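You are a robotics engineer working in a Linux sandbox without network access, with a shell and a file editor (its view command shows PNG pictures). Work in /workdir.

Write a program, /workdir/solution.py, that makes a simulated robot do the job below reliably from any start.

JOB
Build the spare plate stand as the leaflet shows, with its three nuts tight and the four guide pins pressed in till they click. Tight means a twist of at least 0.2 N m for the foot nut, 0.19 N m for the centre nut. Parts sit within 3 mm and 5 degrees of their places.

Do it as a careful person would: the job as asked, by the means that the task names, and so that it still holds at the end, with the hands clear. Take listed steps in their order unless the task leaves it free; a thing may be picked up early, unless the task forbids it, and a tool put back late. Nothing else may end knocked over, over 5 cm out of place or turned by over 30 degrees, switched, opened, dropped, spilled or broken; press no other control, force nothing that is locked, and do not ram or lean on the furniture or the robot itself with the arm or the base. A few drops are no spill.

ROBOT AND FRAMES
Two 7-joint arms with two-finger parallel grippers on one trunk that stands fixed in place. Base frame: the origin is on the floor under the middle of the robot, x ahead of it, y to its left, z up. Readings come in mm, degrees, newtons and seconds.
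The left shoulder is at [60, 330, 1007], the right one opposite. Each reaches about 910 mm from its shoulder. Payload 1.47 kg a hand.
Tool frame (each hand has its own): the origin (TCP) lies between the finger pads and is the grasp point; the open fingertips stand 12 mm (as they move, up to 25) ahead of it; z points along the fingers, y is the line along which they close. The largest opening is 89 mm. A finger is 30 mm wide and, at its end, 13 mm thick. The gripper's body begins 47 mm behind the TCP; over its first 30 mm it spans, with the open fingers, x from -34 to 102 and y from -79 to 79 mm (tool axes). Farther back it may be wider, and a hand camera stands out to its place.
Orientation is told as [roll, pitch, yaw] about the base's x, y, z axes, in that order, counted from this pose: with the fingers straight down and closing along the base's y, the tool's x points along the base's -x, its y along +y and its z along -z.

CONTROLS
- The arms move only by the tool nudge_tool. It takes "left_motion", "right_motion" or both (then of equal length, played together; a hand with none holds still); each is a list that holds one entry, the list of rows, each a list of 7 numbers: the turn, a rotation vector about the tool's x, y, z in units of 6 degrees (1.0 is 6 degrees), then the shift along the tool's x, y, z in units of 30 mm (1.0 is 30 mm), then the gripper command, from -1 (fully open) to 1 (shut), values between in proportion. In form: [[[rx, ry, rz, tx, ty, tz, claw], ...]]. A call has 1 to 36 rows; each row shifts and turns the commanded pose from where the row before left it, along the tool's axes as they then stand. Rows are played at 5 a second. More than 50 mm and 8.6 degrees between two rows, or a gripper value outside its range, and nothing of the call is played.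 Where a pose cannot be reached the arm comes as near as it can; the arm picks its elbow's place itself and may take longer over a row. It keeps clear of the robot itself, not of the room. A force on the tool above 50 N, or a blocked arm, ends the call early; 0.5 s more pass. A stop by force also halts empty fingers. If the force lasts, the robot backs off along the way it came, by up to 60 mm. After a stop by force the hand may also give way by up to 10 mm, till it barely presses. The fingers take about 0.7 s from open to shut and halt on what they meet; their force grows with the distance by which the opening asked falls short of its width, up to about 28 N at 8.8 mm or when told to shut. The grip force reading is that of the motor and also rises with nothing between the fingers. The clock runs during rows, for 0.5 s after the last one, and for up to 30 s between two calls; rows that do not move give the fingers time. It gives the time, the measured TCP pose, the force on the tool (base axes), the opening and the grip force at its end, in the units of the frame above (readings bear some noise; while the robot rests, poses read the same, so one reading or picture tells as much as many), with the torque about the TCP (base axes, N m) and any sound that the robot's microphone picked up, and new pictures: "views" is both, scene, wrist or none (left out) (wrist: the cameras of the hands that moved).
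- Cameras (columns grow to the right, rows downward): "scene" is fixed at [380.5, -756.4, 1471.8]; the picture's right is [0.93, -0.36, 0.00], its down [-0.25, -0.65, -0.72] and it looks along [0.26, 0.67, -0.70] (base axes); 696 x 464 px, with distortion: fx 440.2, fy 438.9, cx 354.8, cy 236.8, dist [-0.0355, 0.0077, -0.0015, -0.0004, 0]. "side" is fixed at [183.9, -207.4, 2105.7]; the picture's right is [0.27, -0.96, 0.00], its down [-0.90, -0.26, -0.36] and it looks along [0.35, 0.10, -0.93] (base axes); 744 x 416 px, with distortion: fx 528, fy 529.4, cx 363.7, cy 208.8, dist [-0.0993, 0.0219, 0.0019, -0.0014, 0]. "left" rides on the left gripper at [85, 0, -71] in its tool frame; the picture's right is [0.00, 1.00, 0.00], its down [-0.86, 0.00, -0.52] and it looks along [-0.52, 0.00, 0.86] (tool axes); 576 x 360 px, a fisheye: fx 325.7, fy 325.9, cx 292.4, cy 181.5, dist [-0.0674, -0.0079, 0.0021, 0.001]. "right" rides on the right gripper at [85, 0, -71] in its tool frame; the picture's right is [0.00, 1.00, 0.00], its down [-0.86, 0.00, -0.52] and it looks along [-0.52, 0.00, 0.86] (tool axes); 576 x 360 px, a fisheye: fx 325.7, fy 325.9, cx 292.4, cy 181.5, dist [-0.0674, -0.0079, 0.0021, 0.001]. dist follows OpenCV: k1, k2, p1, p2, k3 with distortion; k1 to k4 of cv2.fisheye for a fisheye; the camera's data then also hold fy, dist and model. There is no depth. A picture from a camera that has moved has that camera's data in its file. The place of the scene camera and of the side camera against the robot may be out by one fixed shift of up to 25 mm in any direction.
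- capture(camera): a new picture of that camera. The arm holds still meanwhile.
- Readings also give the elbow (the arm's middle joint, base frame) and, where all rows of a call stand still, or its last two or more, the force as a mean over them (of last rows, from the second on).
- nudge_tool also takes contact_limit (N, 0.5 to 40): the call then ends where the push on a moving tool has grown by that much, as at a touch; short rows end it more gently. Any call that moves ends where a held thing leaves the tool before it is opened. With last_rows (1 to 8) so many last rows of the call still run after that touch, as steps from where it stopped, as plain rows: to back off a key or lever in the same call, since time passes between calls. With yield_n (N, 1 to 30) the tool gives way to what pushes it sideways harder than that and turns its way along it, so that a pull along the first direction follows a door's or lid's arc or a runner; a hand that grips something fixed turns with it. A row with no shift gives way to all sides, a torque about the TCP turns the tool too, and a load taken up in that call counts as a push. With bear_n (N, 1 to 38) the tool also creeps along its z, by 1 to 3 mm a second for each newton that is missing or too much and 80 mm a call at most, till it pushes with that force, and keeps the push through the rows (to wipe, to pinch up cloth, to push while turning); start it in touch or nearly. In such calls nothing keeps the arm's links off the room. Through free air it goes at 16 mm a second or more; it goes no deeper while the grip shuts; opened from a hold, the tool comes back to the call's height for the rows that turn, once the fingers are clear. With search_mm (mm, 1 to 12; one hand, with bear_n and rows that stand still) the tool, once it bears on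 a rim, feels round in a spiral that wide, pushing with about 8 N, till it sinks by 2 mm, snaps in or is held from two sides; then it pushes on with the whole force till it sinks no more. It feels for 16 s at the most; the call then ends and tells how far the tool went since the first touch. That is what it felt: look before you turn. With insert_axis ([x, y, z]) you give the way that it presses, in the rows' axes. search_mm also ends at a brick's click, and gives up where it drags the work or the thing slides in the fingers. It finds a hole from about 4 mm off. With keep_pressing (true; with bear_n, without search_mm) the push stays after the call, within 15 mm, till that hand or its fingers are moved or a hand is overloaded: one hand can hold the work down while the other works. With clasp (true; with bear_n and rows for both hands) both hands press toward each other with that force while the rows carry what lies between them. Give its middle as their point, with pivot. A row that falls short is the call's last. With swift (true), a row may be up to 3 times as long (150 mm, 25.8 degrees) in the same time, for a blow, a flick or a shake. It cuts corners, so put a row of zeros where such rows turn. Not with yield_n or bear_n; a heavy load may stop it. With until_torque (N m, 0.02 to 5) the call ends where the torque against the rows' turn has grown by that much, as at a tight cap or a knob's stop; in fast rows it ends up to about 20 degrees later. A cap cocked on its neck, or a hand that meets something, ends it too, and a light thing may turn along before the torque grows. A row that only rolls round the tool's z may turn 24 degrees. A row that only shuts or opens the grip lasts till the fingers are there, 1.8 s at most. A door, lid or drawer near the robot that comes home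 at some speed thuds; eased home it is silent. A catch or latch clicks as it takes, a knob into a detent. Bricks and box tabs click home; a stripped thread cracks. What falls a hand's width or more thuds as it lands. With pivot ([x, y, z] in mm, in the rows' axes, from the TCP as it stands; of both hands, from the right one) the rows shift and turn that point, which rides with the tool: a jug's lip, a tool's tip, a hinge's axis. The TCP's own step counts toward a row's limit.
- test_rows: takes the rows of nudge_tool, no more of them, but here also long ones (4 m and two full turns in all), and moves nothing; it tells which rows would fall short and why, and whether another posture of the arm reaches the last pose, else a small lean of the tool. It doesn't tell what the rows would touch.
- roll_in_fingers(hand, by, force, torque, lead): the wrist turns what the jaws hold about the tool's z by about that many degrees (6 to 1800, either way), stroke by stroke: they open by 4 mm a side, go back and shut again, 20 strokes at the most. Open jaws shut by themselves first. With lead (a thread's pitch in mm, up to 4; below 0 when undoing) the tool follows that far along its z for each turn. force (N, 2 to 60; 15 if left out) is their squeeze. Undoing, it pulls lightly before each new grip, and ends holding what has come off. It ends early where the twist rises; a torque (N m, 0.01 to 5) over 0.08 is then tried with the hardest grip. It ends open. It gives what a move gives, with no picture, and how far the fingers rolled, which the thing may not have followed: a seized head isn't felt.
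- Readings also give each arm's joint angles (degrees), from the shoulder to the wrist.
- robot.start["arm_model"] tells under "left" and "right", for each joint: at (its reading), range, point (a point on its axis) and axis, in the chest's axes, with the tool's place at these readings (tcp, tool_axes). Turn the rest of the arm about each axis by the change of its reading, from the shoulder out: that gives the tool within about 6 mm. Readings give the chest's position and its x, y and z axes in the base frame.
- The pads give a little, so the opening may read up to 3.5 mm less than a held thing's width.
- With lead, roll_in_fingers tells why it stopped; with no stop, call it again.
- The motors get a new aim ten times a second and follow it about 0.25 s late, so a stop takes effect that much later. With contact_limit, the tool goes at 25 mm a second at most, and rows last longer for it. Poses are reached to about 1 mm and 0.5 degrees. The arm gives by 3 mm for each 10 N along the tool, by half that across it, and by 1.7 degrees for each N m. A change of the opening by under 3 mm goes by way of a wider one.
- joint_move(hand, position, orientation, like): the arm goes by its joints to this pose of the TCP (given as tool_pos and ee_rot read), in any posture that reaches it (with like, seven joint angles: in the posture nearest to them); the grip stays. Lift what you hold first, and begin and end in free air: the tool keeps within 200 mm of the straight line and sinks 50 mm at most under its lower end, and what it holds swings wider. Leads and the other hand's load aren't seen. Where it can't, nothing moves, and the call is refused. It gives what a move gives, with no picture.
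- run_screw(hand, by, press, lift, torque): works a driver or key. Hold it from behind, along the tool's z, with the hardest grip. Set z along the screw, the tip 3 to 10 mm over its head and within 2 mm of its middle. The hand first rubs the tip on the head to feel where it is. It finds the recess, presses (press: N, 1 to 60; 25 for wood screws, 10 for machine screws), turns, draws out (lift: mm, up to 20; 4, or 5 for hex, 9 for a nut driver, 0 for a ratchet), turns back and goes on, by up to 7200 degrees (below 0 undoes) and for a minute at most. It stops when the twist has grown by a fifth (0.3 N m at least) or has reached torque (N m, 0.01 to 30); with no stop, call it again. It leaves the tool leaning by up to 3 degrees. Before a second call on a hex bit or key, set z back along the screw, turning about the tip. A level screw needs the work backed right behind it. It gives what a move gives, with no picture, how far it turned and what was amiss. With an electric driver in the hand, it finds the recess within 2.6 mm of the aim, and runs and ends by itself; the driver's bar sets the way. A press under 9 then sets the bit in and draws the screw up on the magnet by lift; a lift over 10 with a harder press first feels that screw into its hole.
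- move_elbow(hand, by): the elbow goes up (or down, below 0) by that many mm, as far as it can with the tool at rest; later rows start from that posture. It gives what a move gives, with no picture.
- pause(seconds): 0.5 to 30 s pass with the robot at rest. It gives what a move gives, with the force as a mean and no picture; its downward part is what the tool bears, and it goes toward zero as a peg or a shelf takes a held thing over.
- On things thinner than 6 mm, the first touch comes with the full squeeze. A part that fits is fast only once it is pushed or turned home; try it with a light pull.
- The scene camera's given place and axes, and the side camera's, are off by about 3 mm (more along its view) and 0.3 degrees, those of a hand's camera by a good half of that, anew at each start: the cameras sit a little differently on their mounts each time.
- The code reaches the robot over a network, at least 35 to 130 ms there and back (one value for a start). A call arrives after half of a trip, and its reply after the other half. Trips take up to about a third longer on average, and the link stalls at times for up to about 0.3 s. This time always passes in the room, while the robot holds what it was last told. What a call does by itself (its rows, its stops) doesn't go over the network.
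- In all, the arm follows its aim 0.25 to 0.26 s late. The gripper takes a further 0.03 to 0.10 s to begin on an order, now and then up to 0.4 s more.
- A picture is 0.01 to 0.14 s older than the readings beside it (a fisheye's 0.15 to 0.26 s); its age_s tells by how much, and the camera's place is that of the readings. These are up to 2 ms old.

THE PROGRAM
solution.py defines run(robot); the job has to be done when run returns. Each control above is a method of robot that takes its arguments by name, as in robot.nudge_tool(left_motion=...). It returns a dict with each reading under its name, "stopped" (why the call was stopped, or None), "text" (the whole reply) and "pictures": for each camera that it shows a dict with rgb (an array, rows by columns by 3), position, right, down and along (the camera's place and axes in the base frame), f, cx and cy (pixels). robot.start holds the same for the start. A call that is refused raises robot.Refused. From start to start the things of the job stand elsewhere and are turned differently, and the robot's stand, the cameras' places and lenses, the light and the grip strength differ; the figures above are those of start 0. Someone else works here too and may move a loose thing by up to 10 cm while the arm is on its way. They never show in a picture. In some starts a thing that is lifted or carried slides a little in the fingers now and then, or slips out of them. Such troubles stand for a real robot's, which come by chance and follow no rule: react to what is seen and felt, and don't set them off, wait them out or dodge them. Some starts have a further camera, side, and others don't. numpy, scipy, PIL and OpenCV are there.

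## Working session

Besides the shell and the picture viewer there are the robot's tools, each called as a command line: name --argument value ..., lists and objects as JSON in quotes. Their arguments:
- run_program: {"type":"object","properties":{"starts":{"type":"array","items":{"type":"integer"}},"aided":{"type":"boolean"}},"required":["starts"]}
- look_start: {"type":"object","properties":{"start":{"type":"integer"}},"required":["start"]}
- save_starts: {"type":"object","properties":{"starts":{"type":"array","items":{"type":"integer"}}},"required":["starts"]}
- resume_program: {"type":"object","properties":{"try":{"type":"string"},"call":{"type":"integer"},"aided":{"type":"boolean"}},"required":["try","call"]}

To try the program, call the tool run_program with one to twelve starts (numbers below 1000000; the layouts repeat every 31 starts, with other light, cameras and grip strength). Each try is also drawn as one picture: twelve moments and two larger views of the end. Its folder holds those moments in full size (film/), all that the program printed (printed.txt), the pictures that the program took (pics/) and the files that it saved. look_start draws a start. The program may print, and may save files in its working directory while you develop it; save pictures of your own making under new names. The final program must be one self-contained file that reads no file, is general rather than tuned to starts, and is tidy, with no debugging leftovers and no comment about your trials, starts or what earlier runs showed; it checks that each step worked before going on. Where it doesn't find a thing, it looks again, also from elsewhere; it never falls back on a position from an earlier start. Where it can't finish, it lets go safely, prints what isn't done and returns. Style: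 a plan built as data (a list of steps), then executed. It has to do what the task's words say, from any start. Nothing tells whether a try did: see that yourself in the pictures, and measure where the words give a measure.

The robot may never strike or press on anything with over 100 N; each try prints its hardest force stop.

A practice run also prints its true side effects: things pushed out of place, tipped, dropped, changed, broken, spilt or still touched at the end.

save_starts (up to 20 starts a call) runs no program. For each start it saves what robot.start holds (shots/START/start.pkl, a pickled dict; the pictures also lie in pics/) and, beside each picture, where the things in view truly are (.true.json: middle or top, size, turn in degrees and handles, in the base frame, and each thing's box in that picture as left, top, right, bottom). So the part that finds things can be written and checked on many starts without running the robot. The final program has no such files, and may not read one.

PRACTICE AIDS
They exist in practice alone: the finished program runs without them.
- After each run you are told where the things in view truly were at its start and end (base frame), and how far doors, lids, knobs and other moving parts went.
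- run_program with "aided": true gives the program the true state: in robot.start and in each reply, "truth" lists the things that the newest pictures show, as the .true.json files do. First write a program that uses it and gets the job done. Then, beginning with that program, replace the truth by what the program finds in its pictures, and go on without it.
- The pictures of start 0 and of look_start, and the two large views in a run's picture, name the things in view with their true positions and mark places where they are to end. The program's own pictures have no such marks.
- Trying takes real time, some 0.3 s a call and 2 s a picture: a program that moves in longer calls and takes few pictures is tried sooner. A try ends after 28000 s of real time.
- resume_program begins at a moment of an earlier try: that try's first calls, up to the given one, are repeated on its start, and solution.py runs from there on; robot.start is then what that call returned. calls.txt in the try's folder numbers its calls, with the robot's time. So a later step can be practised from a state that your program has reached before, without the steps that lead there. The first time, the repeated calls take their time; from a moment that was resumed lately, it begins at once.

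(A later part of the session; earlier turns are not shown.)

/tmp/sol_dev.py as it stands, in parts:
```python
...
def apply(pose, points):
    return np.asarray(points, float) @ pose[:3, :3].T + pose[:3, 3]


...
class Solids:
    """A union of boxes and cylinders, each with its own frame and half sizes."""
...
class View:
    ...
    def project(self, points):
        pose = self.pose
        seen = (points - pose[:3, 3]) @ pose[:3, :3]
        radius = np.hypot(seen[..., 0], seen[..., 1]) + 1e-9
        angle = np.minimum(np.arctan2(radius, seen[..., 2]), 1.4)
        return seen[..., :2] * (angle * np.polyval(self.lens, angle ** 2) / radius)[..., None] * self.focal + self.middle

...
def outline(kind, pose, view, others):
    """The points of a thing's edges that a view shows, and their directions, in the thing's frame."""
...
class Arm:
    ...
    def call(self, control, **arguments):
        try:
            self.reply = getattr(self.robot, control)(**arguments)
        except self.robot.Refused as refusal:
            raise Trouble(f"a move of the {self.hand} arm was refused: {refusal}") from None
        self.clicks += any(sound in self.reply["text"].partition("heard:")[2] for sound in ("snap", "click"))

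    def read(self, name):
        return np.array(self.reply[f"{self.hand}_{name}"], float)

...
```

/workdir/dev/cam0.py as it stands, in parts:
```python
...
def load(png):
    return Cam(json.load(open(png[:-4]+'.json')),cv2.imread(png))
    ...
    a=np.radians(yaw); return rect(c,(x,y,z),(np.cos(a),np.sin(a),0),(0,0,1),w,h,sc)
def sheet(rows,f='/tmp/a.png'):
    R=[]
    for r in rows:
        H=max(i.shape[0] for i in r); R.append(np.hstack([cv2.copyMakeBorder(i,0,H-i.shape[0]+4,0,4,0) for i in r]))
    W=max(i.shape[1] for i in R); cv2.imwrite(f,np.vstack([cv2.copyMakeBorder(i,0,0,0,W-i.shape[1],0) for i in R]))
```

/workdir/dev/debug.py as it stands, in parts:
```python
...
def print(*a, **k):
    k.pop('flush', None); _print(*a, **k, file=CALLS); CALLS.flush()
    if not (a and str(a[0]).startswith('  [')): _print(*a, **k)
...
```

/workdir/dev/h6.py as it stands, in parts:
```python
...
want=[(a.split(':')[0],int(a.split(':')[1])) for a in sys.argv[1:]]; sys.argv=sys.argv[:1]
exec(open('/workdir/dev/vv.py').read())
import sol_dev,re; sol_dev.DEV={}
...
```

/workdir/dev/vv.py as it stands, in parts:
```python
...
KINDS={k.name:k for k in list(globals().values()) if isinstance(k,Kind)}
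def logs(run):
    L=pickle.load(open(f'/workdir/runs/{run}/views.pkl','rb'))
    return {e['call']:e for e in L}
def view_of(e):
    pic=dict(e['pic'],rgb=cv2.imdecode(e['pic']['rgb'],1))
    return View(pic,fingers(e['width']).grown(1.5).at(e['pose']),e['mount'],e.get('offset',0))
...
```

```bash
cd /workdir; for r in 028_start17 028_start20; do echo == $r; grep -n -B1 -A1 "injected drop" runs/$r/trace.txt | grep -v "^--" | grep -v "(injected)" | cut -c1-210; done; grep -c thud runs/028_start*/trace.txt
```

```text
== 028_start17
71-62 130.0 nudge l10  [694.2, 223.3, 996.6] [-0.5, 18.2, 179.4] F[0.7, -0.4, -0.8] T[0.02, -0.08, -0.02] w47.5 0.1 J[-12, 22, 26]  ['heard: thud']
72:   injected drop column row 7 [694. 223. 997.]
140-116 219.8 nudge r14  [505.2, 83.5, 1005.3] [-0.1, -18.2, -89.9] F[-0.4, -0.2, -0.2] T[0.01, 0.02, 0.01] w32.9 0.0 J[36, 49, 31]  ['heard: thud']
141:   injected drop foot nut row 11 [ 505.   83. 1005.]
456-411 1150.2 nudge l9  [651.3, 105.4, 1021.8] [-0.1, 0.1, -173.8] F[0.1, 0.1, -0.8] T[-0.03, -0.04, 0.01] w48.2 0.0 J[13, 35, 14]  ['heard: thud']
457:   injected drop slide row 6 [ 651.  105. 1022.]
645-582 1650.7 nudge l9  [516.7, -99.7, 1000.2] [-0.2, 0.2, 80.8] F[0.0, -0.6, -0.2] T[-0.01, 0.0, 0.0] w53.0 0.1 J[25, 34, 28]  ['heard: thud']
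646:   injected drop carrier row 6 [ 517. -100. 1000.]
771-698 1978.4 nudge l9  [660.0, 36.7, 976.5] [0.3, 18.0, 158.5] F[-0.4, -0.6, 0.5] T[-0.01, 0.02, 0.02] w31.0 0.1 J[15, 26, 14]  ['heard: thud']
772:   injected drop centre nut row 6 [660.  37. 976.]
890-809 2263.1 nudge l9  [541.4, 212.5, 1001.1] [-0.1, 9.9, -147.6] F[0.4, 0.0, -0.2] T[-0.04, -0.03, -0.01] w22.4 0.0 J[2, -1, 14]  
891:   injected drop rail row 6 [ 541.  212. 1001.]
996-904 2533.4 nudge l5  [562.6, 352.2, 962.4] [-0.1, 0.0, -172.4] F[0.3, 0.1, -0.3] T[-0.04, -0.01, 0.0] w22.7 0.0 J[-3, 7, 0]  
997:   injected drop rail row 2 [563. 352. 962.]
1106-1003 2815.8 nudge l4  [603.2, -225.1, 941.0] [0.2, 25.1, 134.7] F[-0.1, 0.0, 0.3] T[0.01, 0.01, -0.02] w18.6 0.0 J[32, 51, 24]  
1107:   injected drop guide pin row 1 [ 603. -225.  941.]
1222-1106 3115.8 nudge l4  [433.2, -317.3, 939.0] [-0.2, 17.9, 120.0] F[-0.3, 0.1, 0.1] T[-0.02, 0.0, -0.01] w18.7 0.1 J[53, 47, 13]  
1223:   injected drop guide pin row 1 [ 433. -317.  939.]
== 028_start20
71-62 138.0 nudge l4  [603.0, 158.3, 934.6] [0.2, -0.2, 90.3] F[0.0, -1.4, 0.6] T[0.05, 0.0, -0.01] w47.6 0.1 J[6, 21, 13]  
72:   injected drop column row 1 [603. 158. 935.]
137-113 216.9 nudge l14  [606.5, 40.4, 886.3] [0.4, -18.2, 142.5] F[0.1, -0.7, -0.5] T[0.01, 0.02, -0.01] w32.7 0.0 J[29, 56, 0]  ['heard: thud']
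138:   injected drop foot nut row 11 [606.  40. 886.]
206-168 300.1 nudge r8  [461.4, 215.3, 1008.0] [0.2, -18.2, -29.7] F[-0.4, -0.1, -0.3] T[-0.01, -0.01, 0.0] w32.6 0.0 J[51, 50, 24]  ['heard: thud']
207:   injected drop foot nut row 5 [ 462.  216. 1008.]
277-224 401.4 nudge l6  [712.4, 185.1, 1023.7] [0.3, 10.1, 152.1] F[1.3, 0.0, 0.4] T[0.03, -0.01, 0.02] w47.8 0.0 J[10, 33, 3]  
278:   injected drop slide row 3 [ 712.  185. 1024.]
348-278 488.3 nudge r5  [520.8, -315.3, 965.9] [0.0, -0.1, -89.7] F[0.3, -0.7, -1.9] T[-0.02, 0.03, 0.0] w52.8 0.2 J[14, -2, -12]  
349:   injected drop carrier row 2 [ 521. -315.  966.]
413-331 565.4 nudge l9  [478.3, -153.0, 1005.1] [0.1, 0.0, 127.2] F[0.2, -0.2, 0.9] T[0.04, 0.01, -0.02] w29.6 0.1 J[43, 36, 11]  ['heard: thud']
414:   injected drop centre nut row 6 [ 478. -153. 1005.]
481-386 647.6 nudge l6  [517.8, 171.8, 1001.5] [0.1, -10.3, 83.8] F[0.8, -0.2, -0.4] T[0.03, 0.03, 0.04] w23.7 0.1 J[1, 4, 23]  
482:   injected drop rail row 3 [ 518.  172. 1002.]
545-437 728.3 nudge l9  [495.6, 248.2, 999.0] [0.1, 0.0, 165.1] F[0.5, -0.3, -0.4] T[-0.02, 0.02, -0.01] w22.5 0.1 J[12, -6, -2]  ['heard: thud']
546:   injected drop rail row 6 [496. 248. 999.]
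615-493 809.3 nudge r8  [603.2, -268.7, 1005.7] [0.1, 0.2, -136.1] F[-0.3, -0.8, 0.1] T[0.02, 0.02, -0.03] w18.9 0.0 J[-3, 14, 11]  ['heard: thud']
616:   injected drop guide pin row 5 [ 604. -268. 1006.]
683-546 880.9 nudge r8  [615.5, -284.3, 1005.5] [0.0, 9.9, -174.3] F[-0.3, -0.8, 0.1] T[0.03, -0.02, -0.03] w18.5 0.0 J[-21, 9, 27]  ['heard: thud']
684:   injected drop guide pin row 5 [ 616. -284. 1006.]
runs/028_start13/trace.txt:3
runs/028_start17/trace.txt:5
runs/028_start18/trace.txt:6
runs/028_start20/trace.txt:6
```

```bash
cd /workdir; for r in 028_start13 028_start17 028_start18 028_start20; do echo == $r; grep -E "STEP|\] plan|examine|injected drop|thud" runs/$r/trace.txt | grep -v "^[0-9].*injected" | sed -E 's/ +/ /g; s/\[ /[/g' | cut -c1-150 | uniq | awk 'length>0' > /tmp/$r.txt; wc -l /tmp/$r.txt; done; grep -v "^[0-9]" /tmp/028_start17.txt | grep -v "foot nut'\] -> cpu" | head -120
```

```text
== 028_start13
63 /tmp/028_start13.txt
== 028_start17
91 /tmp/028_start17.txt
== 028_start18
143 /tmp/028_start18.txt
== 028_start20
87 /tmp/028_start20.txt
 [0 0] STEP 0 find the base
 [6 10] STEP 1 find the parts
 [48 84] STEP 2 set the column on the base
 [48 84] plan fit left column [776.78 322.47 740. 0. 0. 44.05] lean 18.0 cost 0.86 goal [529.66 24.7 753. ] cpu 0.04
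 injected drop column row 7 [694. 223. 997.]
 [64 133] STEP 2 set the column on the base
 [74 146] fit examine confirm column [529.09 24.73 753.09 -0.03 0. 89.98] change [-0.57 0.03 0.09 -0. -0.03 0.04] sup 0.15
 [74 146] discover examine 3 ['column'] -> column [728. 260. 740. 0. 0. 15.] cpu 10.51
 [74 146] plan fit left column [728.03 259.76 740. 0. 0. 15.21] lean 0.0 cost 0.32 goal [529.66 24.7 753. ] cpu 0.04
 [102 191] STEP 3 make room for the foot nuts
 [102 191] STEP 4 put on the first foot nut
 [102 191] plan fit right foot nut [634.18 -136.93 740. 0. 0. 0. ] lean -18.0 cost 2.88 goal [530.07 102.7 759. ] cpu 0.62
 injected drop foot nut row 11 [505. 83. 1005.]
 [118 222] STEP 4 put on the first foot nut
 [129 242] fit examine confirm foot nut [530.45 103.33 765. 0.01 0.01 89.9 ] change [0.38 0.63 -0. -0.01 0.01 -0. ] sup 0.25
 [152 322] plan fit left foot nut [633.34 401.63 740. 0. 0. 0. ] lean -18.0 cost 3.16 goal [530.07 102.7 759. ] cpu 0.39
 [180 369] STEP 6 put on the second foot nut
 [189 382] fit examine confirm foot nut [529.79 -53.59 764.79 -0. 0.01 90.05] change [-0.22 0.06 -0.01 -0. -0.01 -0. ] sup 0.28
 [212 469] STEP 6 put on the second foot nut
 [235 553] STEP 6 put on the second foot nut
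 [258 633] STEP 6 put on the second foot nut
 [281 714] STEP 6 put on the second foot nut
 [304 795] STEP 6 put on the second foot nut
 [327 877] STEP 6 put on the second foot nut
 [350 963] STEP 6 put on the second foot nut
 [374 1047] STEP 8 put the slide in the column
 [397 1118] plan fit left slide [686.69 128.57 740. 0. 0. 35.77] lean 0.0 cost 1.3 goal [530.25 24.16 834. ] cpu 0.04
 injected drop slide row 6 [651. 105. 1022.]
 [413 1152] STEP 8 put the slide in the column
 [423 1165] fit examine confirm slide [530.88 23.81 833.94 0.06 -0.04 90.27] change [0.63 -0.35 -0.06 0.04 0.06 0.09] sup 0.32
 [423 1165] discover examine 3 ['slide'] -> slide lying flat [624. 199. 740. 0. 0. 107.] cpu 16.47
 [446 1255] plan tip left slide lying flat [623.81 199.33 740. 0. 0. 107.29] lean -10.0 cost 2.55 goal [678.5 8.24 783.31] cpu 0.53
 [493 1380] plan fit left slide [679.09 28.76 740. -0. 0. -0.08] lean 10.0 cost 1.43 goal [530.25 24.16 834. ] cpu 0.06
 [524 1434] STEP 9 bring far parts nearer
 [546 1520] STEP 10 lay the carrier on the slide
 [569 1620] plan fit left carrier [505.76 -195.63 751.57 0.01 -0.04 73.91] lean 0.0 cost 0.83 goal [530.07 24.17 901.99] cpu 0.05
 injected drop carrier row 6 [517. -100. 1000.]
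 [584 1653] STEP 10 lay the carrier on the slide
 [595 1674] fit examine confirm carrier [531.71 24.76 902.24 -0. 0.01 90.39] change [1.64 0.59 0.25 -0.01 -0. 0.13] sup 0.14
 [595 1674] discover examine 3 ['carrier'] -> carrier [486. -176. 751. 0. -0. 73.] cpu 3.08
 [619 1768] plan fit left carrier [486.41 -176.47 751.46 0.25 -0.1 73.34] lean 10.0 cost 0.84 goal [530.07 24.17 901.99] cpu 0.04
 [647 1813] STEP 11 put on the centre nut
 [683 1941] plan fit left centre nut [760.89 44.46 740. 0. 0. 0. ] lean 18.0 cost 1.48 goal [530.16 23.82 911.99] cpu 0.17
 injected drop centre nut row 6 [660. 37. 976.]
 [700 1981] STEP 11 put on the centre nut
 [722 2023] fit examine confirm centre nut [529.58 23.69 918.64 -0.01 -0.01 90.35] change [-0.59 -0.14 0.15 0.01 -0.01 0. ] sup 0.17
 [722 2023] discover examine 3 ['centre nut'] -> centre nut [760. 40. 740. 0. 0. 0.] cpu 6.95
 [746 2123] plan fit left centre nut [759.91 39.5 740. 0. 0. 0. ] lean 18.0 cost 2.2 goal [530.16 23.82 911.99] cpu 0.19
 [773 2163] STEP 13 lay rail 1
 [795 2232] plan fit left rail [532.88 227.86 740. 0. 0. 54.3 ] lean 10.0 cost 3.33 goal [499.27 23.5 911.99] cpu 0.23
 injected drop rail row 6 [541. 212. 1001.]
 [811 2265] STEP 13 lay rail 1
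 [820 2276] fit examine confirm rail [499.15 23.91 911.92 -0. 0.03 90.45] change [-0.12 0.41 -0.07 -0.03 -0. 0.26] sup 0.28
 [820 2276] discover examine 3 ['rail'] -> rail [520. 219. 740. 0. 0. 52.] cpu 0.66
 [843 2366] plan fit right rail [519.54 219.2 740. 0. 0. 52.46] lean 0.0 cost 3.4 goal [499.27 23.5 911.99] cpu 0.41
 [868 2409] STEP 14 lay rail 2
 [891 2505] plan fit left rail [522.93 347.63 740. 0. 0. 7.39] lean 0.0 cost 3.41 goal [562.6 23.75 912.17] cpu 0.24
 injected drop rail row 2 [563. 352. 962.]
 [906 2536] STEP 14 lay rail 2
 [916 2548] fit examine confirm rail [562.6 23.75 912.17 -0.01 0.01 90.29] change [-0. 0. -0. -0. 0. 0.] sup 0.0
 [916 2548] discover examine 3 ['rail'] -> rail [524. 345. 740. 0. 0. 6.] cpu 0.64
 [939 2641] plan fit left rail [524.35 345.35 740. 0. 0. 5.55] lean 0.0 cost 3.44 goal [562.6 23.75 912.17] cpu 0.31
 [966 2689] STEP 15 press in guide pin 1
 [989 2779] plan fit left guide pin [612.68 -232.9 740. 0. 0. 0. ] lean 25.0 cost 2.19 goal [479.9 85.52 904.2 ] cpu 0.67
 injected drop guide pin row 1 [603. -225. 941.]
 [1005 2818] STEP 15 press in guide pin 1
 [1015 2840] fit examine confirm guide pin [479.9 85.52 908.2 -0. 0.01 90.32] change [-0. 0. 0. -0. 0. -0.] sup 0.0
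 [1015 2840] discover examine 3 ['guide pin'] -> guide pin [612. -234. 740. 0. 0. 0.] cpu 2.07
 [1038 2934] plan fit right guide pin [611.74 -234.22 740. 0. 0. 0. ] lean 0.0 cost 0.57 goal [479.9 85.52 904.2 ] cpu 0.75
 [1068 2990] STEP 16 press in guide pin 2
 [1092 3082] plan fit left guide pin [435.56 -319.53 740. 0. 0. 0. ] lean 18.0 cost 2.35 goal [580.32 86.21 904.32] cpu 0.62
 injected drop guide pin row 1 [433. -317. 939.]
 [1108 3118] STEP 16 press in guide pin 2
 [1119 3140] fit examine confirm guide pin [580.32 86.21 908.32 0. 0.01 90.35] change [0. -0. 0. -0. 0. 0.] sup 0.0
 [1119 3140] discover examine 3 ['guide pin'] -> guide pin [437. -322. 740. 0. 0. 0.] cpu 1.13
 [1141 3235] plan fit right guide pin [437.19 -322.36 740. 0. 0. 0. ] lean 10.0 cost 2.63 goal [580.32 86.21 904.32] cpu 0.57
 [1171 3290] STEP 17 press in guide pin 3
 [1196 3386] plan fit right guide pin [454.3 -370.22 740. 0. 0. 0. ] lean 0.0 cost 2.08 goal [480.49 -38.02 904.39] cpu 0.47
 [1224 3440] STEP 18 press in guide pin 4
 [1248 3537] plan fit right guide pin [429.3 -463.99 740. 0. 0. 0. ] lean 0.0 cost 0.35 goal [579.68 -38.04 904.41] cpu 0.32
 [1277 3592] STEP 19 check the rails and pins
 [1286 3606] STEP 20 take the hands away
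```

```bash
cd /workdir; grep -A40 "STEP 8" /tmp/028_start13.txt | head -30; echo; grep -A100 "STEP 15" /tmp/028_start18.txt | grep -v "^[0-9]" | head -60
```

```text
 [371 1009] STEP 8 put the slide in the column
 [394 1088] plan fit left slide [677.74 45.55 740. 0. 0. -30.08] lean 0.0 cost 1.34 goal [530.17 26.67 834. ] cpu 0.04
407 1117.0 nudge l8 [619.9, 38.6, 1021.6] [-0.1, 0.0, 127.7] F[0.5, 0.2, 0.3] T[0.01, -0.02, 0.01] w47.9 0.0 J[11, 36, 29] ['heard: thud']
 injected drop slide row 5 [620. 39. 1022.]
 [409 1119] STEP 8 put the slide in the column
 [419 1135] fit examine confirm slide [531.08 25.11 833.63 0.12 -0.17 89.85] change [0.91 -1.56 -0.37 0.17 0.12 -0.29] sup 0.55
 [419 1135] discover examine 3 ['slide'] -> cpu 21.0
 [436 1216] fit examine confirm slide [531.25 25.03 833.64 0.14 -0.18 90.21] change [1.08 -1.65 -0.36 0.18 0.14 0.07] sup 0.38
 [436 1216] discover examine 3 ['slide'] -> slide lying flat [682. -157. 740. 0. 0. -3.] cpu 23.12
 [455 1319] STEP 8 put the slide in the column
 [465 1333] fit examine confirm slide [530.76 26.09 833.94 0.05 -0.03 89.91] change [0.6 -0.59 -0.06 0.03 0.05 -0.23] sup 0.4
 [465 1333] discover examine 3 ['slide'] -> slide lying flat [682. -155. 742. 1. 2. -1.] cpu 21.05
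 [490 1448] STEP 8 put the slide in the column
 [500 1467] fit examine confirm slide [530.47 26.21 834.01 0.02 -0.01 89.47] change [0.3 -0.47 0. 0.01 0.02 -0.67] sup 0.4
 [500 1467] discover examine 3 ['slide'] -> slide lying flat [683. -157. 740. 0. 0. -2.] cpu 21.54
 [526 1586] STEP 8 put the slide in the column
 [536 1606] fit examine confirm slide [530.41 25.83 833.94 0.03 -0.06 89.23] change [0.24 -0.84 -0.06 0.06 0.03 -0.91] sup 0.38
 [536 1606] discover examine 3 ['slide'] -> slide lying flat [683. -157. 740. 0. 0. -4.] cpu 20.33
 [562 1720] STEP 8 put the slide in the column
 [572 1739] fit examine confirm slide [531.22 26.14 833.79 0.13 -0.04 89.84] change [1.06 -0.54 -0.22 0.04 0.13 -0.3 ] sup 0.36
 [572 1739] discover examine 3 ['slide'] -> cpu 22.59
 [590 1816] fit examine confirm slide [531.32 25.07 833.64 0.16 -0.18 90.24] change [1.15 -1.6 -0.37 0.18 0.16 0.11] sup 0.42
 [590 1816] discover examine 3 ['slide'] -> slide lying flat [680. -156. 741. 1. 4. -3.] cpu 22.6
 [610 1920] STEP 8 put the slide in the column
 [620 1939] fit examine confirm slide [530.65 25.87 833.84 0.05 -0.05 89.48] change [0.49 -0.8 -0.16 0.05 0.05 -0.66] sup 0.43
 [620 1939] discover examine 3 ['slide'] -> slide lying flat [683. -157. 740. 0. 0. -2.] cpu 21.71
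 [644 2052] STEP 8 put the slide in the column
 [654 2071] fit examine confirm slide [531.37 25.23 833.64 0.15 -0.15 90.2 ] change [1.2 -1.44 -0.36 0.15 0.15 0.07] sup 0.39
 [654 2071] discover examine 3 ['slide'] -> slide lying flat [672. -156. 740. 0. 0. -3.] cpu 21.59
 [679 2160] plan stage left slide lying flat [671.58 -156.07 740. 0. 0. -2.89] lean 39.0 cost 6.34 goal [463.26 233.26 740. ] cpu 1.39

 [661 1108] STEP 15 press in guide pin 1
 [661 1108] plan fit right guide pin [491.11 -65.37 740. 0. 0. 0. ] lean 0.0 cost 0.86 goal [480.13 136.67 904.22] cpu 1.05
 injected drop guide pin row 9 [491. -33. 1002.]
 [677 1138] STEP 15 press in guide pin 1
 [689 1154] fit examine confirm guide pin [479.39 136.71 908.23 -0.02 0.01 89.87] change [-0.74 0.04 0.01 0. -0.02 0. ] sup 0.22
 [689 1154] discover examine 3 ['guide pin'] -> guide pin lying down [494. -130. 740. 0. 0. -89.] cpu 4.53
 [689 1154] plan fit right guide pin [630.59 -352.58 740. 0. 0. 0. ] lean 0.0 cost 0.41 goal [480.13 136.67 904.22] cpu 0.72
 [720 1198] STEP 16 press in guide pin 2
 [720 1198] plan fit right guide pin [524.46 -407.01 740. 0. 0. 0. ] lean 10.0 cost 0.79 goal [580.78 135.41 904.33] cpu 0.47
 injected drop guide pin row 8 [547. -238. 1005.]
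 [735 1220] STEP 16 press in guide pin 2
 [745 1234] fit examine confirm guide pin [580.78 135.41 908.33 -0. 0.01 90.06] change [0. 0. 0. 0. 0. -0.] sup 0.0
 [745 1234] discover examine 3 ['guide pin'] -> guide pin lying down [490. -252. 740. 0. 0. -66.] cpu 5.43
 [745 1234] plan fit right guide pin [642.58 -406.97 740. 0. 0. 0. ] lean 18.0 cost 2.67 goal [580.78 135.41 904.33] cpu 0.24
 [775 1278] STEP 17 press in guide pin 3
 [775 1278] plan tip right guide pin lying down [490.04 -252.49 740. 0. 0. -66.43] lean -25.0 cost 4.6 goal [438.8 49.51 759.3 ] cpu 165.11
 [797 1338] plan fit left guide pin [434.66 55.59 740. 0. 0. -60. ] lean -10.0 cost 1.54 goal [480.53 12.06 904.4 ] cpu 0.38
 [827 1388] STEP 18 press in guide pin 4
 [828 1419] STEP 18 press in guide pin 4
 [839 1442] fit examine confirm guide pin [578.99 11.81 908.51 -0.03 0.01 89.48] change [-1.29 0.1 0.05 -0.01 -0.03 -0. ] sup 0.29
 [839 1442] discover examine 3 ['guide pin'] -> guide pin lying down [494. -131. 740. 0. 0. -89.] cpu 4.54
 [840 1473] STEP 18 press in guide pin 4
 [851 1489] fit examine confirm guide pin [579.06 11.81 908.5 -0.02 0.01 89.48] change [-1.22 0.1 0.04 -0.01 -0.02 -0. ] sup 0.26
 [851 1489] discover examine 3 ['guide pin'] -> guide pin lying down [494. -131. 740. 0. 0. -89.] cpu 4.02
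 [855 1526] STEP 18 press in guide pin 4
 [867 1542] fit examine confirm guide pin [578.92 11.69 908.44 -0.04 0.01 89.48] change [-1.36 -0.02 -0.01 -0. -0.03 -0. ] sup 0.33
 [867 1542] discover examine 3 ['guide pin'] -> guide pin lying down [494. -131. 740. 0. 0. -89.] cpu 4.47
 [870 1578] STEP 18 press in guide pin 4
 [881 1595] fit examine confirm guide pin [579.18 11.81 908.51 -0.03 0.01 89.48] change [-1.1 0.11 0.05 -0.01 -0.02 -0. ] sup 0.26
 [881 1595] discover examine 3 ['guide pin'] -> guide pin lying down [494. -131. 740. 0. 0. -89.] cpu 4.73
 [885 1632] STEP 18 press in guide pin 4
 [897 1649] fit examine confirm guide pin [578.79 11.75 908.49 -0.04 0.01 89.48] change [-1.49 0.05 0.03 -0.01 -0.04 0. ] sup 0.65
 [897 1649] discover examine 3 ['guide pin'] -> guide pin lying down [494. -131. 740. 0. 0. -89.] cpu 3.25
 [900 1686] STEP 18 press in guide pin 4
 [911 1702] fit examine confirm guide pin [579.28 11.84 908.52 -0.03 0.01 89.48] change [-1. 0.14 0.06 -0.01 -0.03 -0. ] sup 0.26
 [911 1702] discover examine 3 ['guide pin'] -> guide pin lying down [494. -131. 740. 0. 0. -90.] cpu 3.9
 [915 1740] STEP 18 press in guide pin 4
 [927 1757] fit examine confirm guide pin [579.39 11.84 908.52 -0.03 0.01 89.48] change [-0.89 0.13 0.06 -0.01 -0.02 -0. ] sup 0.26
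 [927 1757] discover examine 3 ['guide pin'] -> guide pin lying down [494. -131. 740. 0. 0. -89.] cpu 4.07
 [930 1793] STEP 19 check the rails and pins
 [950 1824] fit examine confirm guide pin [580.52 13.88 908.47 -0.02 0.04 90.79] change [-0.76 1.41 -0.01 -0.03 -0.02 0. ] sup 0.2
 [950 1824] discover examine 3 ['guide pin'] -> guide pin lying down [493. -131. 740. 0. 0. -89.] cpu 4.04
 [951 1854] STEP 19 check the rails and pins
 [972 1884] fit examine confirm guide pin [580.96 14.18 908.49 -0. 0.05 90.75] change [-0.12 1.41 -0. -0.04 -0. -0. ] sup 0.26
 [972 1884] discover examine 3 ['guide pin'] -> guide pin lying down [493. -130. 740. 0. 0. -90.] cpu 4.62
 [973 1915] STEP 19 check the rails and pins
 [997 1948] fit examine confirm guide pin [581.9 13.47 908.55 0.01 0.02 90.82] change [0.5 0.91 0.04 -0.02 0.01 -0. ] sup 0.18
 [997 1948] discover examine 3 ['guide pin'] -> guide pin lying down [493. -131. 740. 0. 0. -89.] cpu 4.19
 [1001 1986] STEP 19 check the rails and pins
 [1020 2013] fit examine confirm guide pin [581.02 14.11 908.5 -0.01 0.05 90.78] change [-0.41 1.5 -0.02 -0.04 -0.01 -0. ] sup 0.24
 [1020 2013] discover examine 3 ['guide pin'] -> guide pin lying down [493. -131. 740. 0. 0. -90.] cpu 4.16
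 [1021 2044] STEP 19 check the rails and pins
 [1041 2074] fit examine confirm guide pin [581.05 14.44 908.52 -0.01 0.05 90.81] change [-0.35 1.58 -0.01 -0.04 -0.01 0. ] sup 0.26
 [1041 2074] discover examine 3 ['guide pin'] -> guide pin lying down [493. -131. 740. 0. 0. -90.] cpu 5.14
 [1045 2111] STEP 19 check the rails and pins
 [1066 2141] fit examine confirm guide pin [580.95 14.17 908.56 -0.01 0.04 90.81] change [-0.21 1.4 0.01 -0.03 -0.01 0. ] sup 0.28
 [1066 2141] discover examine 3 ['guide pin'] -> guide pin lying down [493. -131. 740. 0. 0. -90.] cpu 4.87
 [1067 2171] STEP 19 check the rails and pins
 [1089 2203] fit examine confirm guide pin [581.06 14.03 908.55 -0.01 0.04 90.8 ] change [-0.28 1.41 -0.01 -0.03 -0.01 0. ] sup 0.24
 [1089 2203] discover examine 3 ['guide pin'] -> guide pin lying down [493. -131. 740. 0. 0. -89.] cpu 4.75
```

View /workdir/runs/028_start13/film.png

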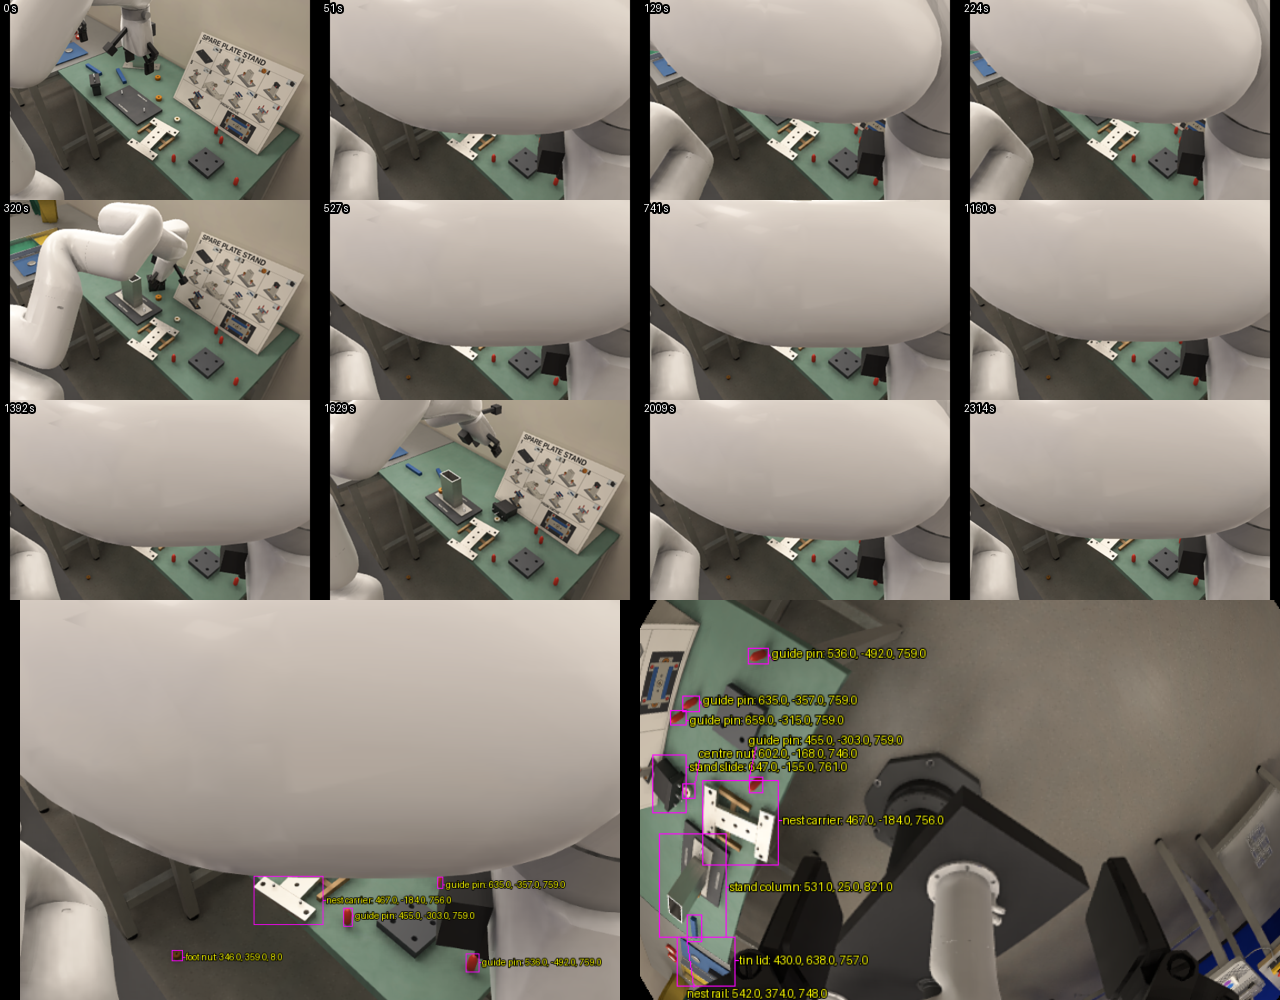

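View /workdir/runs/028_start18/film.png

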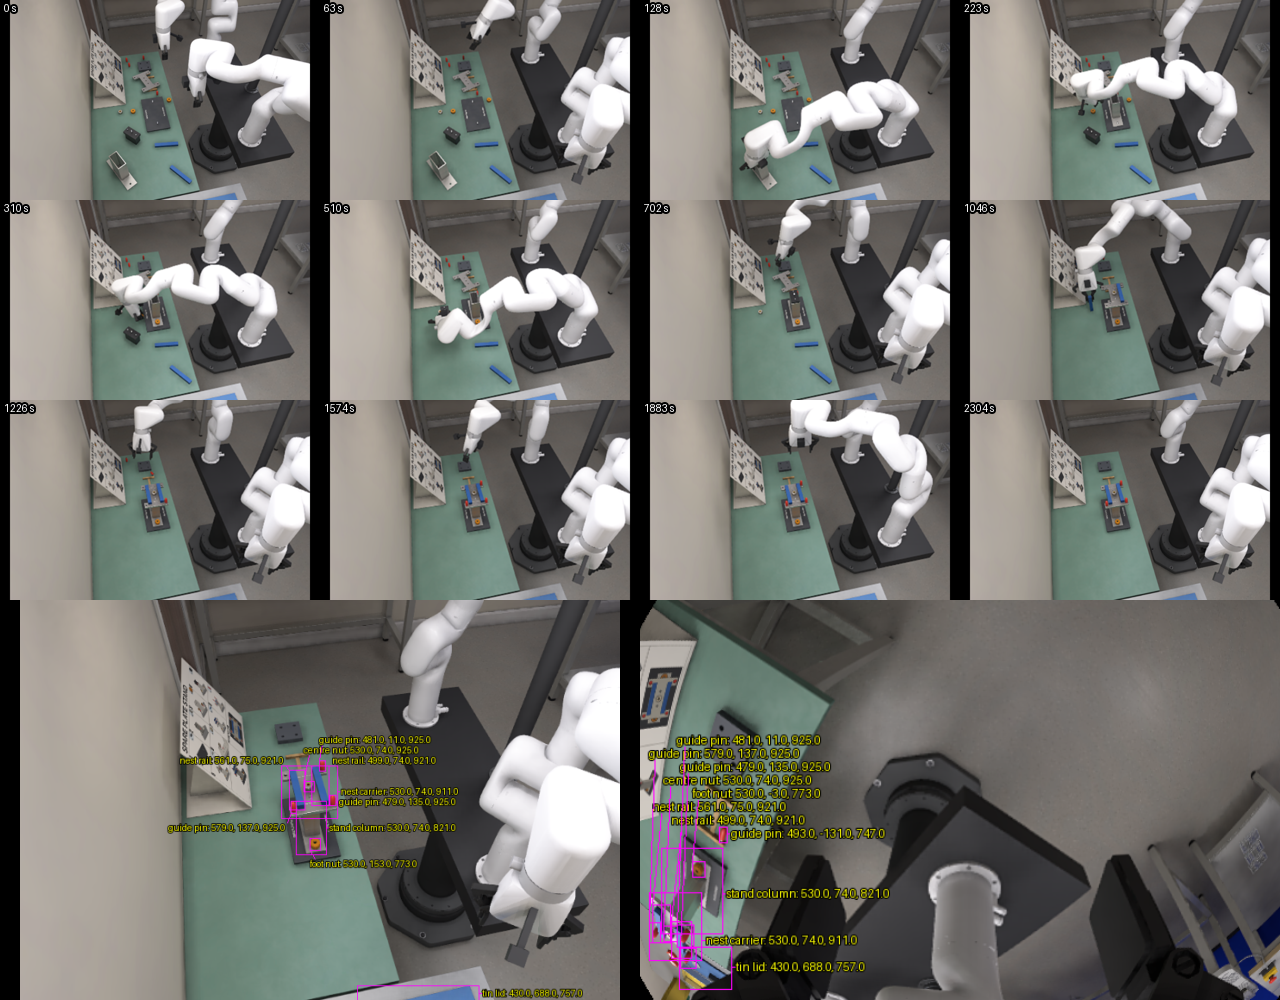

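```bash
cd /workdir; for f in runs/*/trace.txt; do awk -v f=$(basename $(dirname $f)) '/\] plan |STEP/{last=$0} /held thing left the tool/{s=$0; gsub(/ +/," ",s); split(s,a," "); match(s,/row [0-9]+/); r=substr(s,RSTART,RLENGTH); l=last; gsub(/ +/," ",l); print f, a[1], a[2], a[4], r, substr(s,index(s,"["),24), "|", substr(l,index(l,"]")+2,60), "| prev t", pt} /^[0-9]/{pt=$2}' $f; done; ls runs/*/trace.txt | wc -l
```

```text
012_start1 58 121.4 l14 row 14 [581.7, -72.9, 920.3] [0 | plan fit left column [688.03 232.71 740. 0. 0. 111.13] lean  | prev t 117.8
012_start1 <run_path>.Trouble: the arm row 14 <run_path>.Trouble: the  | plan fit left column [688.03 232.71 740. 0. 0. 111.13] lean  | prev t 121.4
012_start11 191 269.7 l36 row 21 [565.3, -4.4, 951.5] [0. | plan fit left foot nut [762.59 -1.19 740. 0. 0. 0. ] lean -2 | prev t 264.8
012_start11 <run_path>.Trouble: the arm row 21 <run_path>.Trouble: the  | plan fit left foot nut [762.59 -1.19 740. 0. 0. 0. ] lean -2 | prev t 269.7
014_start11 73 133.1 l17 row 17 [534.1, 248.2, 886.4] [0 | plan fit left foot nut [526.46 248.16 740. 0. 0. 0. ] lean - | prev t 128.4
014_start11 put on foot row 17 put on a foot nut: the l | plan fit left foot nut [526.46 248.16 740. 0. 0. 0. ] lean - | prev t 133.1
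014_start16 72 137.6 l27 row 27 [639.0, 110.0, 852.1] [0 | plan fit left foot nut [634.29 108.1 740. 0. 0. 0. ] lean -1 | prev t 130.4
014_start16 put on foot row 27 put on a foot nut: the l | plan fit left foot nut [634.29 108.1 740. 0. 0. 0. ] lean -1 | prev t 137.6
018_start14 213 433.2 r15 row 14 [536.4, -8.9, 1004.0] [0 | plan fit right rail [431.54 143.53 740. 0. 0. 105.53] lean 1 | prev t 429.8
018_start14 lay a the row 14 lay a rail: the right ar | plan fit right rail [431.54 143.53 740. 0. 0. 105.53] lean 1 | prev t 433.2
020_start4 383 770.2 l3 row 3 [902.5, 185.9, 848.9] [0 | plan fit left slide [922.72 190.32 740.02 0.1 0.27 13.46] le | prev t 767.8
020_start5 508 926.2 l14 row 8 [608.2, -146.4, 1000.4]  | plan fit left carrier [ 620.45 -164.35 751.97 0. 0.2 89.55]  | prev t 924.2
021_start11 292 403.1 l1 row 1 [420.5, -41.7, 973.5] [0 | plan fit left guide pin [ 382.59 -343.45 740. 0. 0. 0. ] lea | prev t 401.5
021_start4 101 174.2 l22 row 12 [749.7, 122.6, 1021.2] [ | plan fit left slide [923.95 188.49 740. 0. 0. 12.96] lean 55 | prev t 171.2
021_start5 461 559.1 r16 row 10 [676.0, -63.6, 1001.5] [ | plan fit right guide pin [ 722.84 -136.91 740.04 -0.03 -0.17 | prev t 556.6
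024_start3 618 1233.6 l18 row 17 [649.3, 113.4, 998.9] [0 | plan fit left rail [561.64 377.46 740. 0. 0. 139.28] lean 10 | prev t 1229.5
024_start4 992 1652.7 r17 row 17 [687.6, -117.5, 975.2] [ | plan fit right guide pin [ 716.87 -514.31 740. 0. 0. 0. ] le | prev t 1648.7
024_start5 427 828.4 l12 row 7 [710.4, 238.4, 964.7] [0 | plan fit left centre nut [712.96 240.65 740. 0. 0. 0. ] lean | prev t 826.1
026_start13 414 887.2 l14 row 10 [610.5, 37.1, 1023.1] [- | plan fit left slide [676.1 47.71 740. 0. 0. -29.94] lean 0.0 | prev t 884.5
028_start18 384 679.8 l15 row 7 [530.8, -163.5, 979.4] [ | plan fit left carrier [ 541.06 -180.29 751.89 0.22 0.12 108. | prev t 677.8
51
```

```bash
cd /workdir; cat > dev/v2.py <<'E'
# v2.py RUN call... : pictures with model things (from the NEXT log entry) drawn in
import sys; A=sys.argv[1:]; sys.argv=sys.argv[:1]
exec(open('/workdir/dev/vv.py').read())
L=logs(A[0]); calls=sorted(L); ims=[]
for c in A[1:]:
    c=int(c); e=L[c]; v=view_of(e); nxt=[L[k] for k in calls if k>c][:4][-1] if c<calls[-1] else e
    im=cv2.resize(cv2.imdecode(e['pic']['rgb'],1)[...,::-1],None,fx=1.15,fy=1.15)
    for n,p,l,ld in nxt['things']:
        k=KINDS[n]
        pts=outline(k,p,v,Solids())[0]
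        if len(pts):
            for x,y in v.project(apply(p,pts))*1.15: cv2.circle(im,(int(x),int(y)),0,(0,255,255) if l else (255,0,255),-1)
    cv2.putText(im,f"{c} {e['by']}",(5,18),0,.6,(0,0,255)); ims.append(im)
    print(c,[(t['name'],t['centre'],t['yaw'],t['tilt']) for t in e['truth'] or [] if t['tilt']>5 and t['name']!='leaflet'])
while len(ims)%2: ims.append(ims[0]*0)
cv2.imwrite('/tmp/a.png',np.vstack([np.hstack(ims[i:i+2]) for i in range(0,len(ims),2)]))
E
grep -n "capture\|pause" runs/028_start13/calls.txt | sed -n 1,2p; python - <<'E'
import pickle
L=pickle.load(open('/workdir/runs/028_start13/views.pkl','rb')); print([(e['call'],e['by']) for e in L if 405<e['call']<470 or e['call']>675])
E
python dev/v2.py 028_start13 430 433 436 465; tail -60 runs/028_start13/trace.txt | grep -v "^[0-9]" | cut -c1-200
```

```text
2:2 4.8 s pause
3:3 5.0 s capture
[(412, 'look_from'), (415, 'look_from'), (419, 'look_from'), (422, 'look_from'), (425, 'look_from'), (430, 'look_from'), (433, 'look_from'), (436, 'look_from'), (441, 'look_from'), (444, 'look_from'), (448, 'look_from'), (451, 'look_from'), (454, 'look_from'), (458, 'look_from'), (461, 'look_from'), (465, 'look_from'), (468, 'look_from'), (676, 'look_from'), (679, 'look_from'), (682, 'approach'), (686, 'approach'), (691, 'look_from'), (694, 'look_from'), (697, 'look_from'), (700, 'look_from'), (703, 'look_from'), (707, 'look_from'), (712, 'look_from'), (715, 'look_from'), (718, 'look_from'), (721, 'look_from')]
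430 [('stand slide', [647.0, -155.0, 761.0], -94.0, 85), ('nest carrier', [467.0, -184.0, 756.0], -170.0, 6)]
433 [('stand slide', [647.0, -155.0, 761.0], -94.0, 85), ('nest carrier', [467.0, -184.0, 756.0], -170.0, 6)]
436 [('stand slide', [647.0, -155.0, 761.0], -94.0, 85), ('nest carrier', [467.0, -184.0, 756.0], -170.0, 6)]
465 [('stand slide', [647.0, -155.0, 761.0], -94.0, 85), ('nest carrier', [467.0, -184.0, 756.0], -170.0, 6)]
  [670 2130] discover search 4 ['foot nut'] -> cpu 6.67
  [673 2140] discover search 5 ['foot nut'] -> cpu 6.68
  [676 2150] discover search 6 ['foot nut'] -> cpu 6.78
  [679 2160] discover search 7 ['foot nut'] -> cpu 6.3
  [679 2160] plan stage left slide lying flat [ 671.58 -156.07  740.      0.      0.     -2.89] lean 39.0 cost 6.34 goal [463.26 233.26 740.  ] cpu 1.39
  [682 2174] fit still_there fit slide lying flat [ 670.76 -156.47  740.      0.      0.     -3.33] change [-0.81 -0.39  0.    0.    0.   -0.44] sup 0.51
  [682 2174] fit still_there fit slide lying flat [ 670.69 -156.51  740.      0.      0.     -3.73] change [-0.89 -0.44  0.    0.    0.   -0.84] sup 0.49
  [686 2180] fit still_there fit slide lying flat [ 670.97 -156.53  740.      0.      0.     -3.67] change [ 0.21 -0.07  0.    0.    0.   -0.34] sup 0.37
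  [686 2180] fit still_there fit slide lying flat [ 670.97 -156.46  740.      0.      0.     -3.73] change [ 0.21  0.01  0.    0.    0.   -0.4 ] sup 0.36
  [697 2205] fit examine confirm slide [530.22  25.9  833.91  -0.    -0.07  89.52] change [ 0.05 -0.78 -0.09  0.07 -0.   -0.61] sup 0.4
  [697 2205] confirm slide 0.4 1.1 [0.59 0.48  nan]
  [697 2205] discover examine 3 ['slide'] -> slide lying flat [ 682. -157.  740.    0.    0.   -3.] cpu 16.33
  [703 2229] discover search 2 ['foot nut'] -> cpu 5.5
  [707 2239] discover search 3 ['foot nut'] -> cpu 5.76
  [712 2256] discover search 4 ['foot nut'] -> cpu 7.54
  [715 2268] discover search 5 ['foot nut'] -> cpu 9.81
  [718 2281] discover search 6 ['foot nut'] -> cpu 10.87
  [721 2296] discover search 7 ['foot nut'] -> cpu 9.16
put the slide in the column: no slide is within reach
Not done: put the slide in the column, bring far parts nearer, lay the carrier on the slide, put on the centre nut, lay rail 1, lay rail 2, press in guide pin 1, press in guide pin 2, press in guide p
END call 723 t 2314 real 3141 cpu 1292
```

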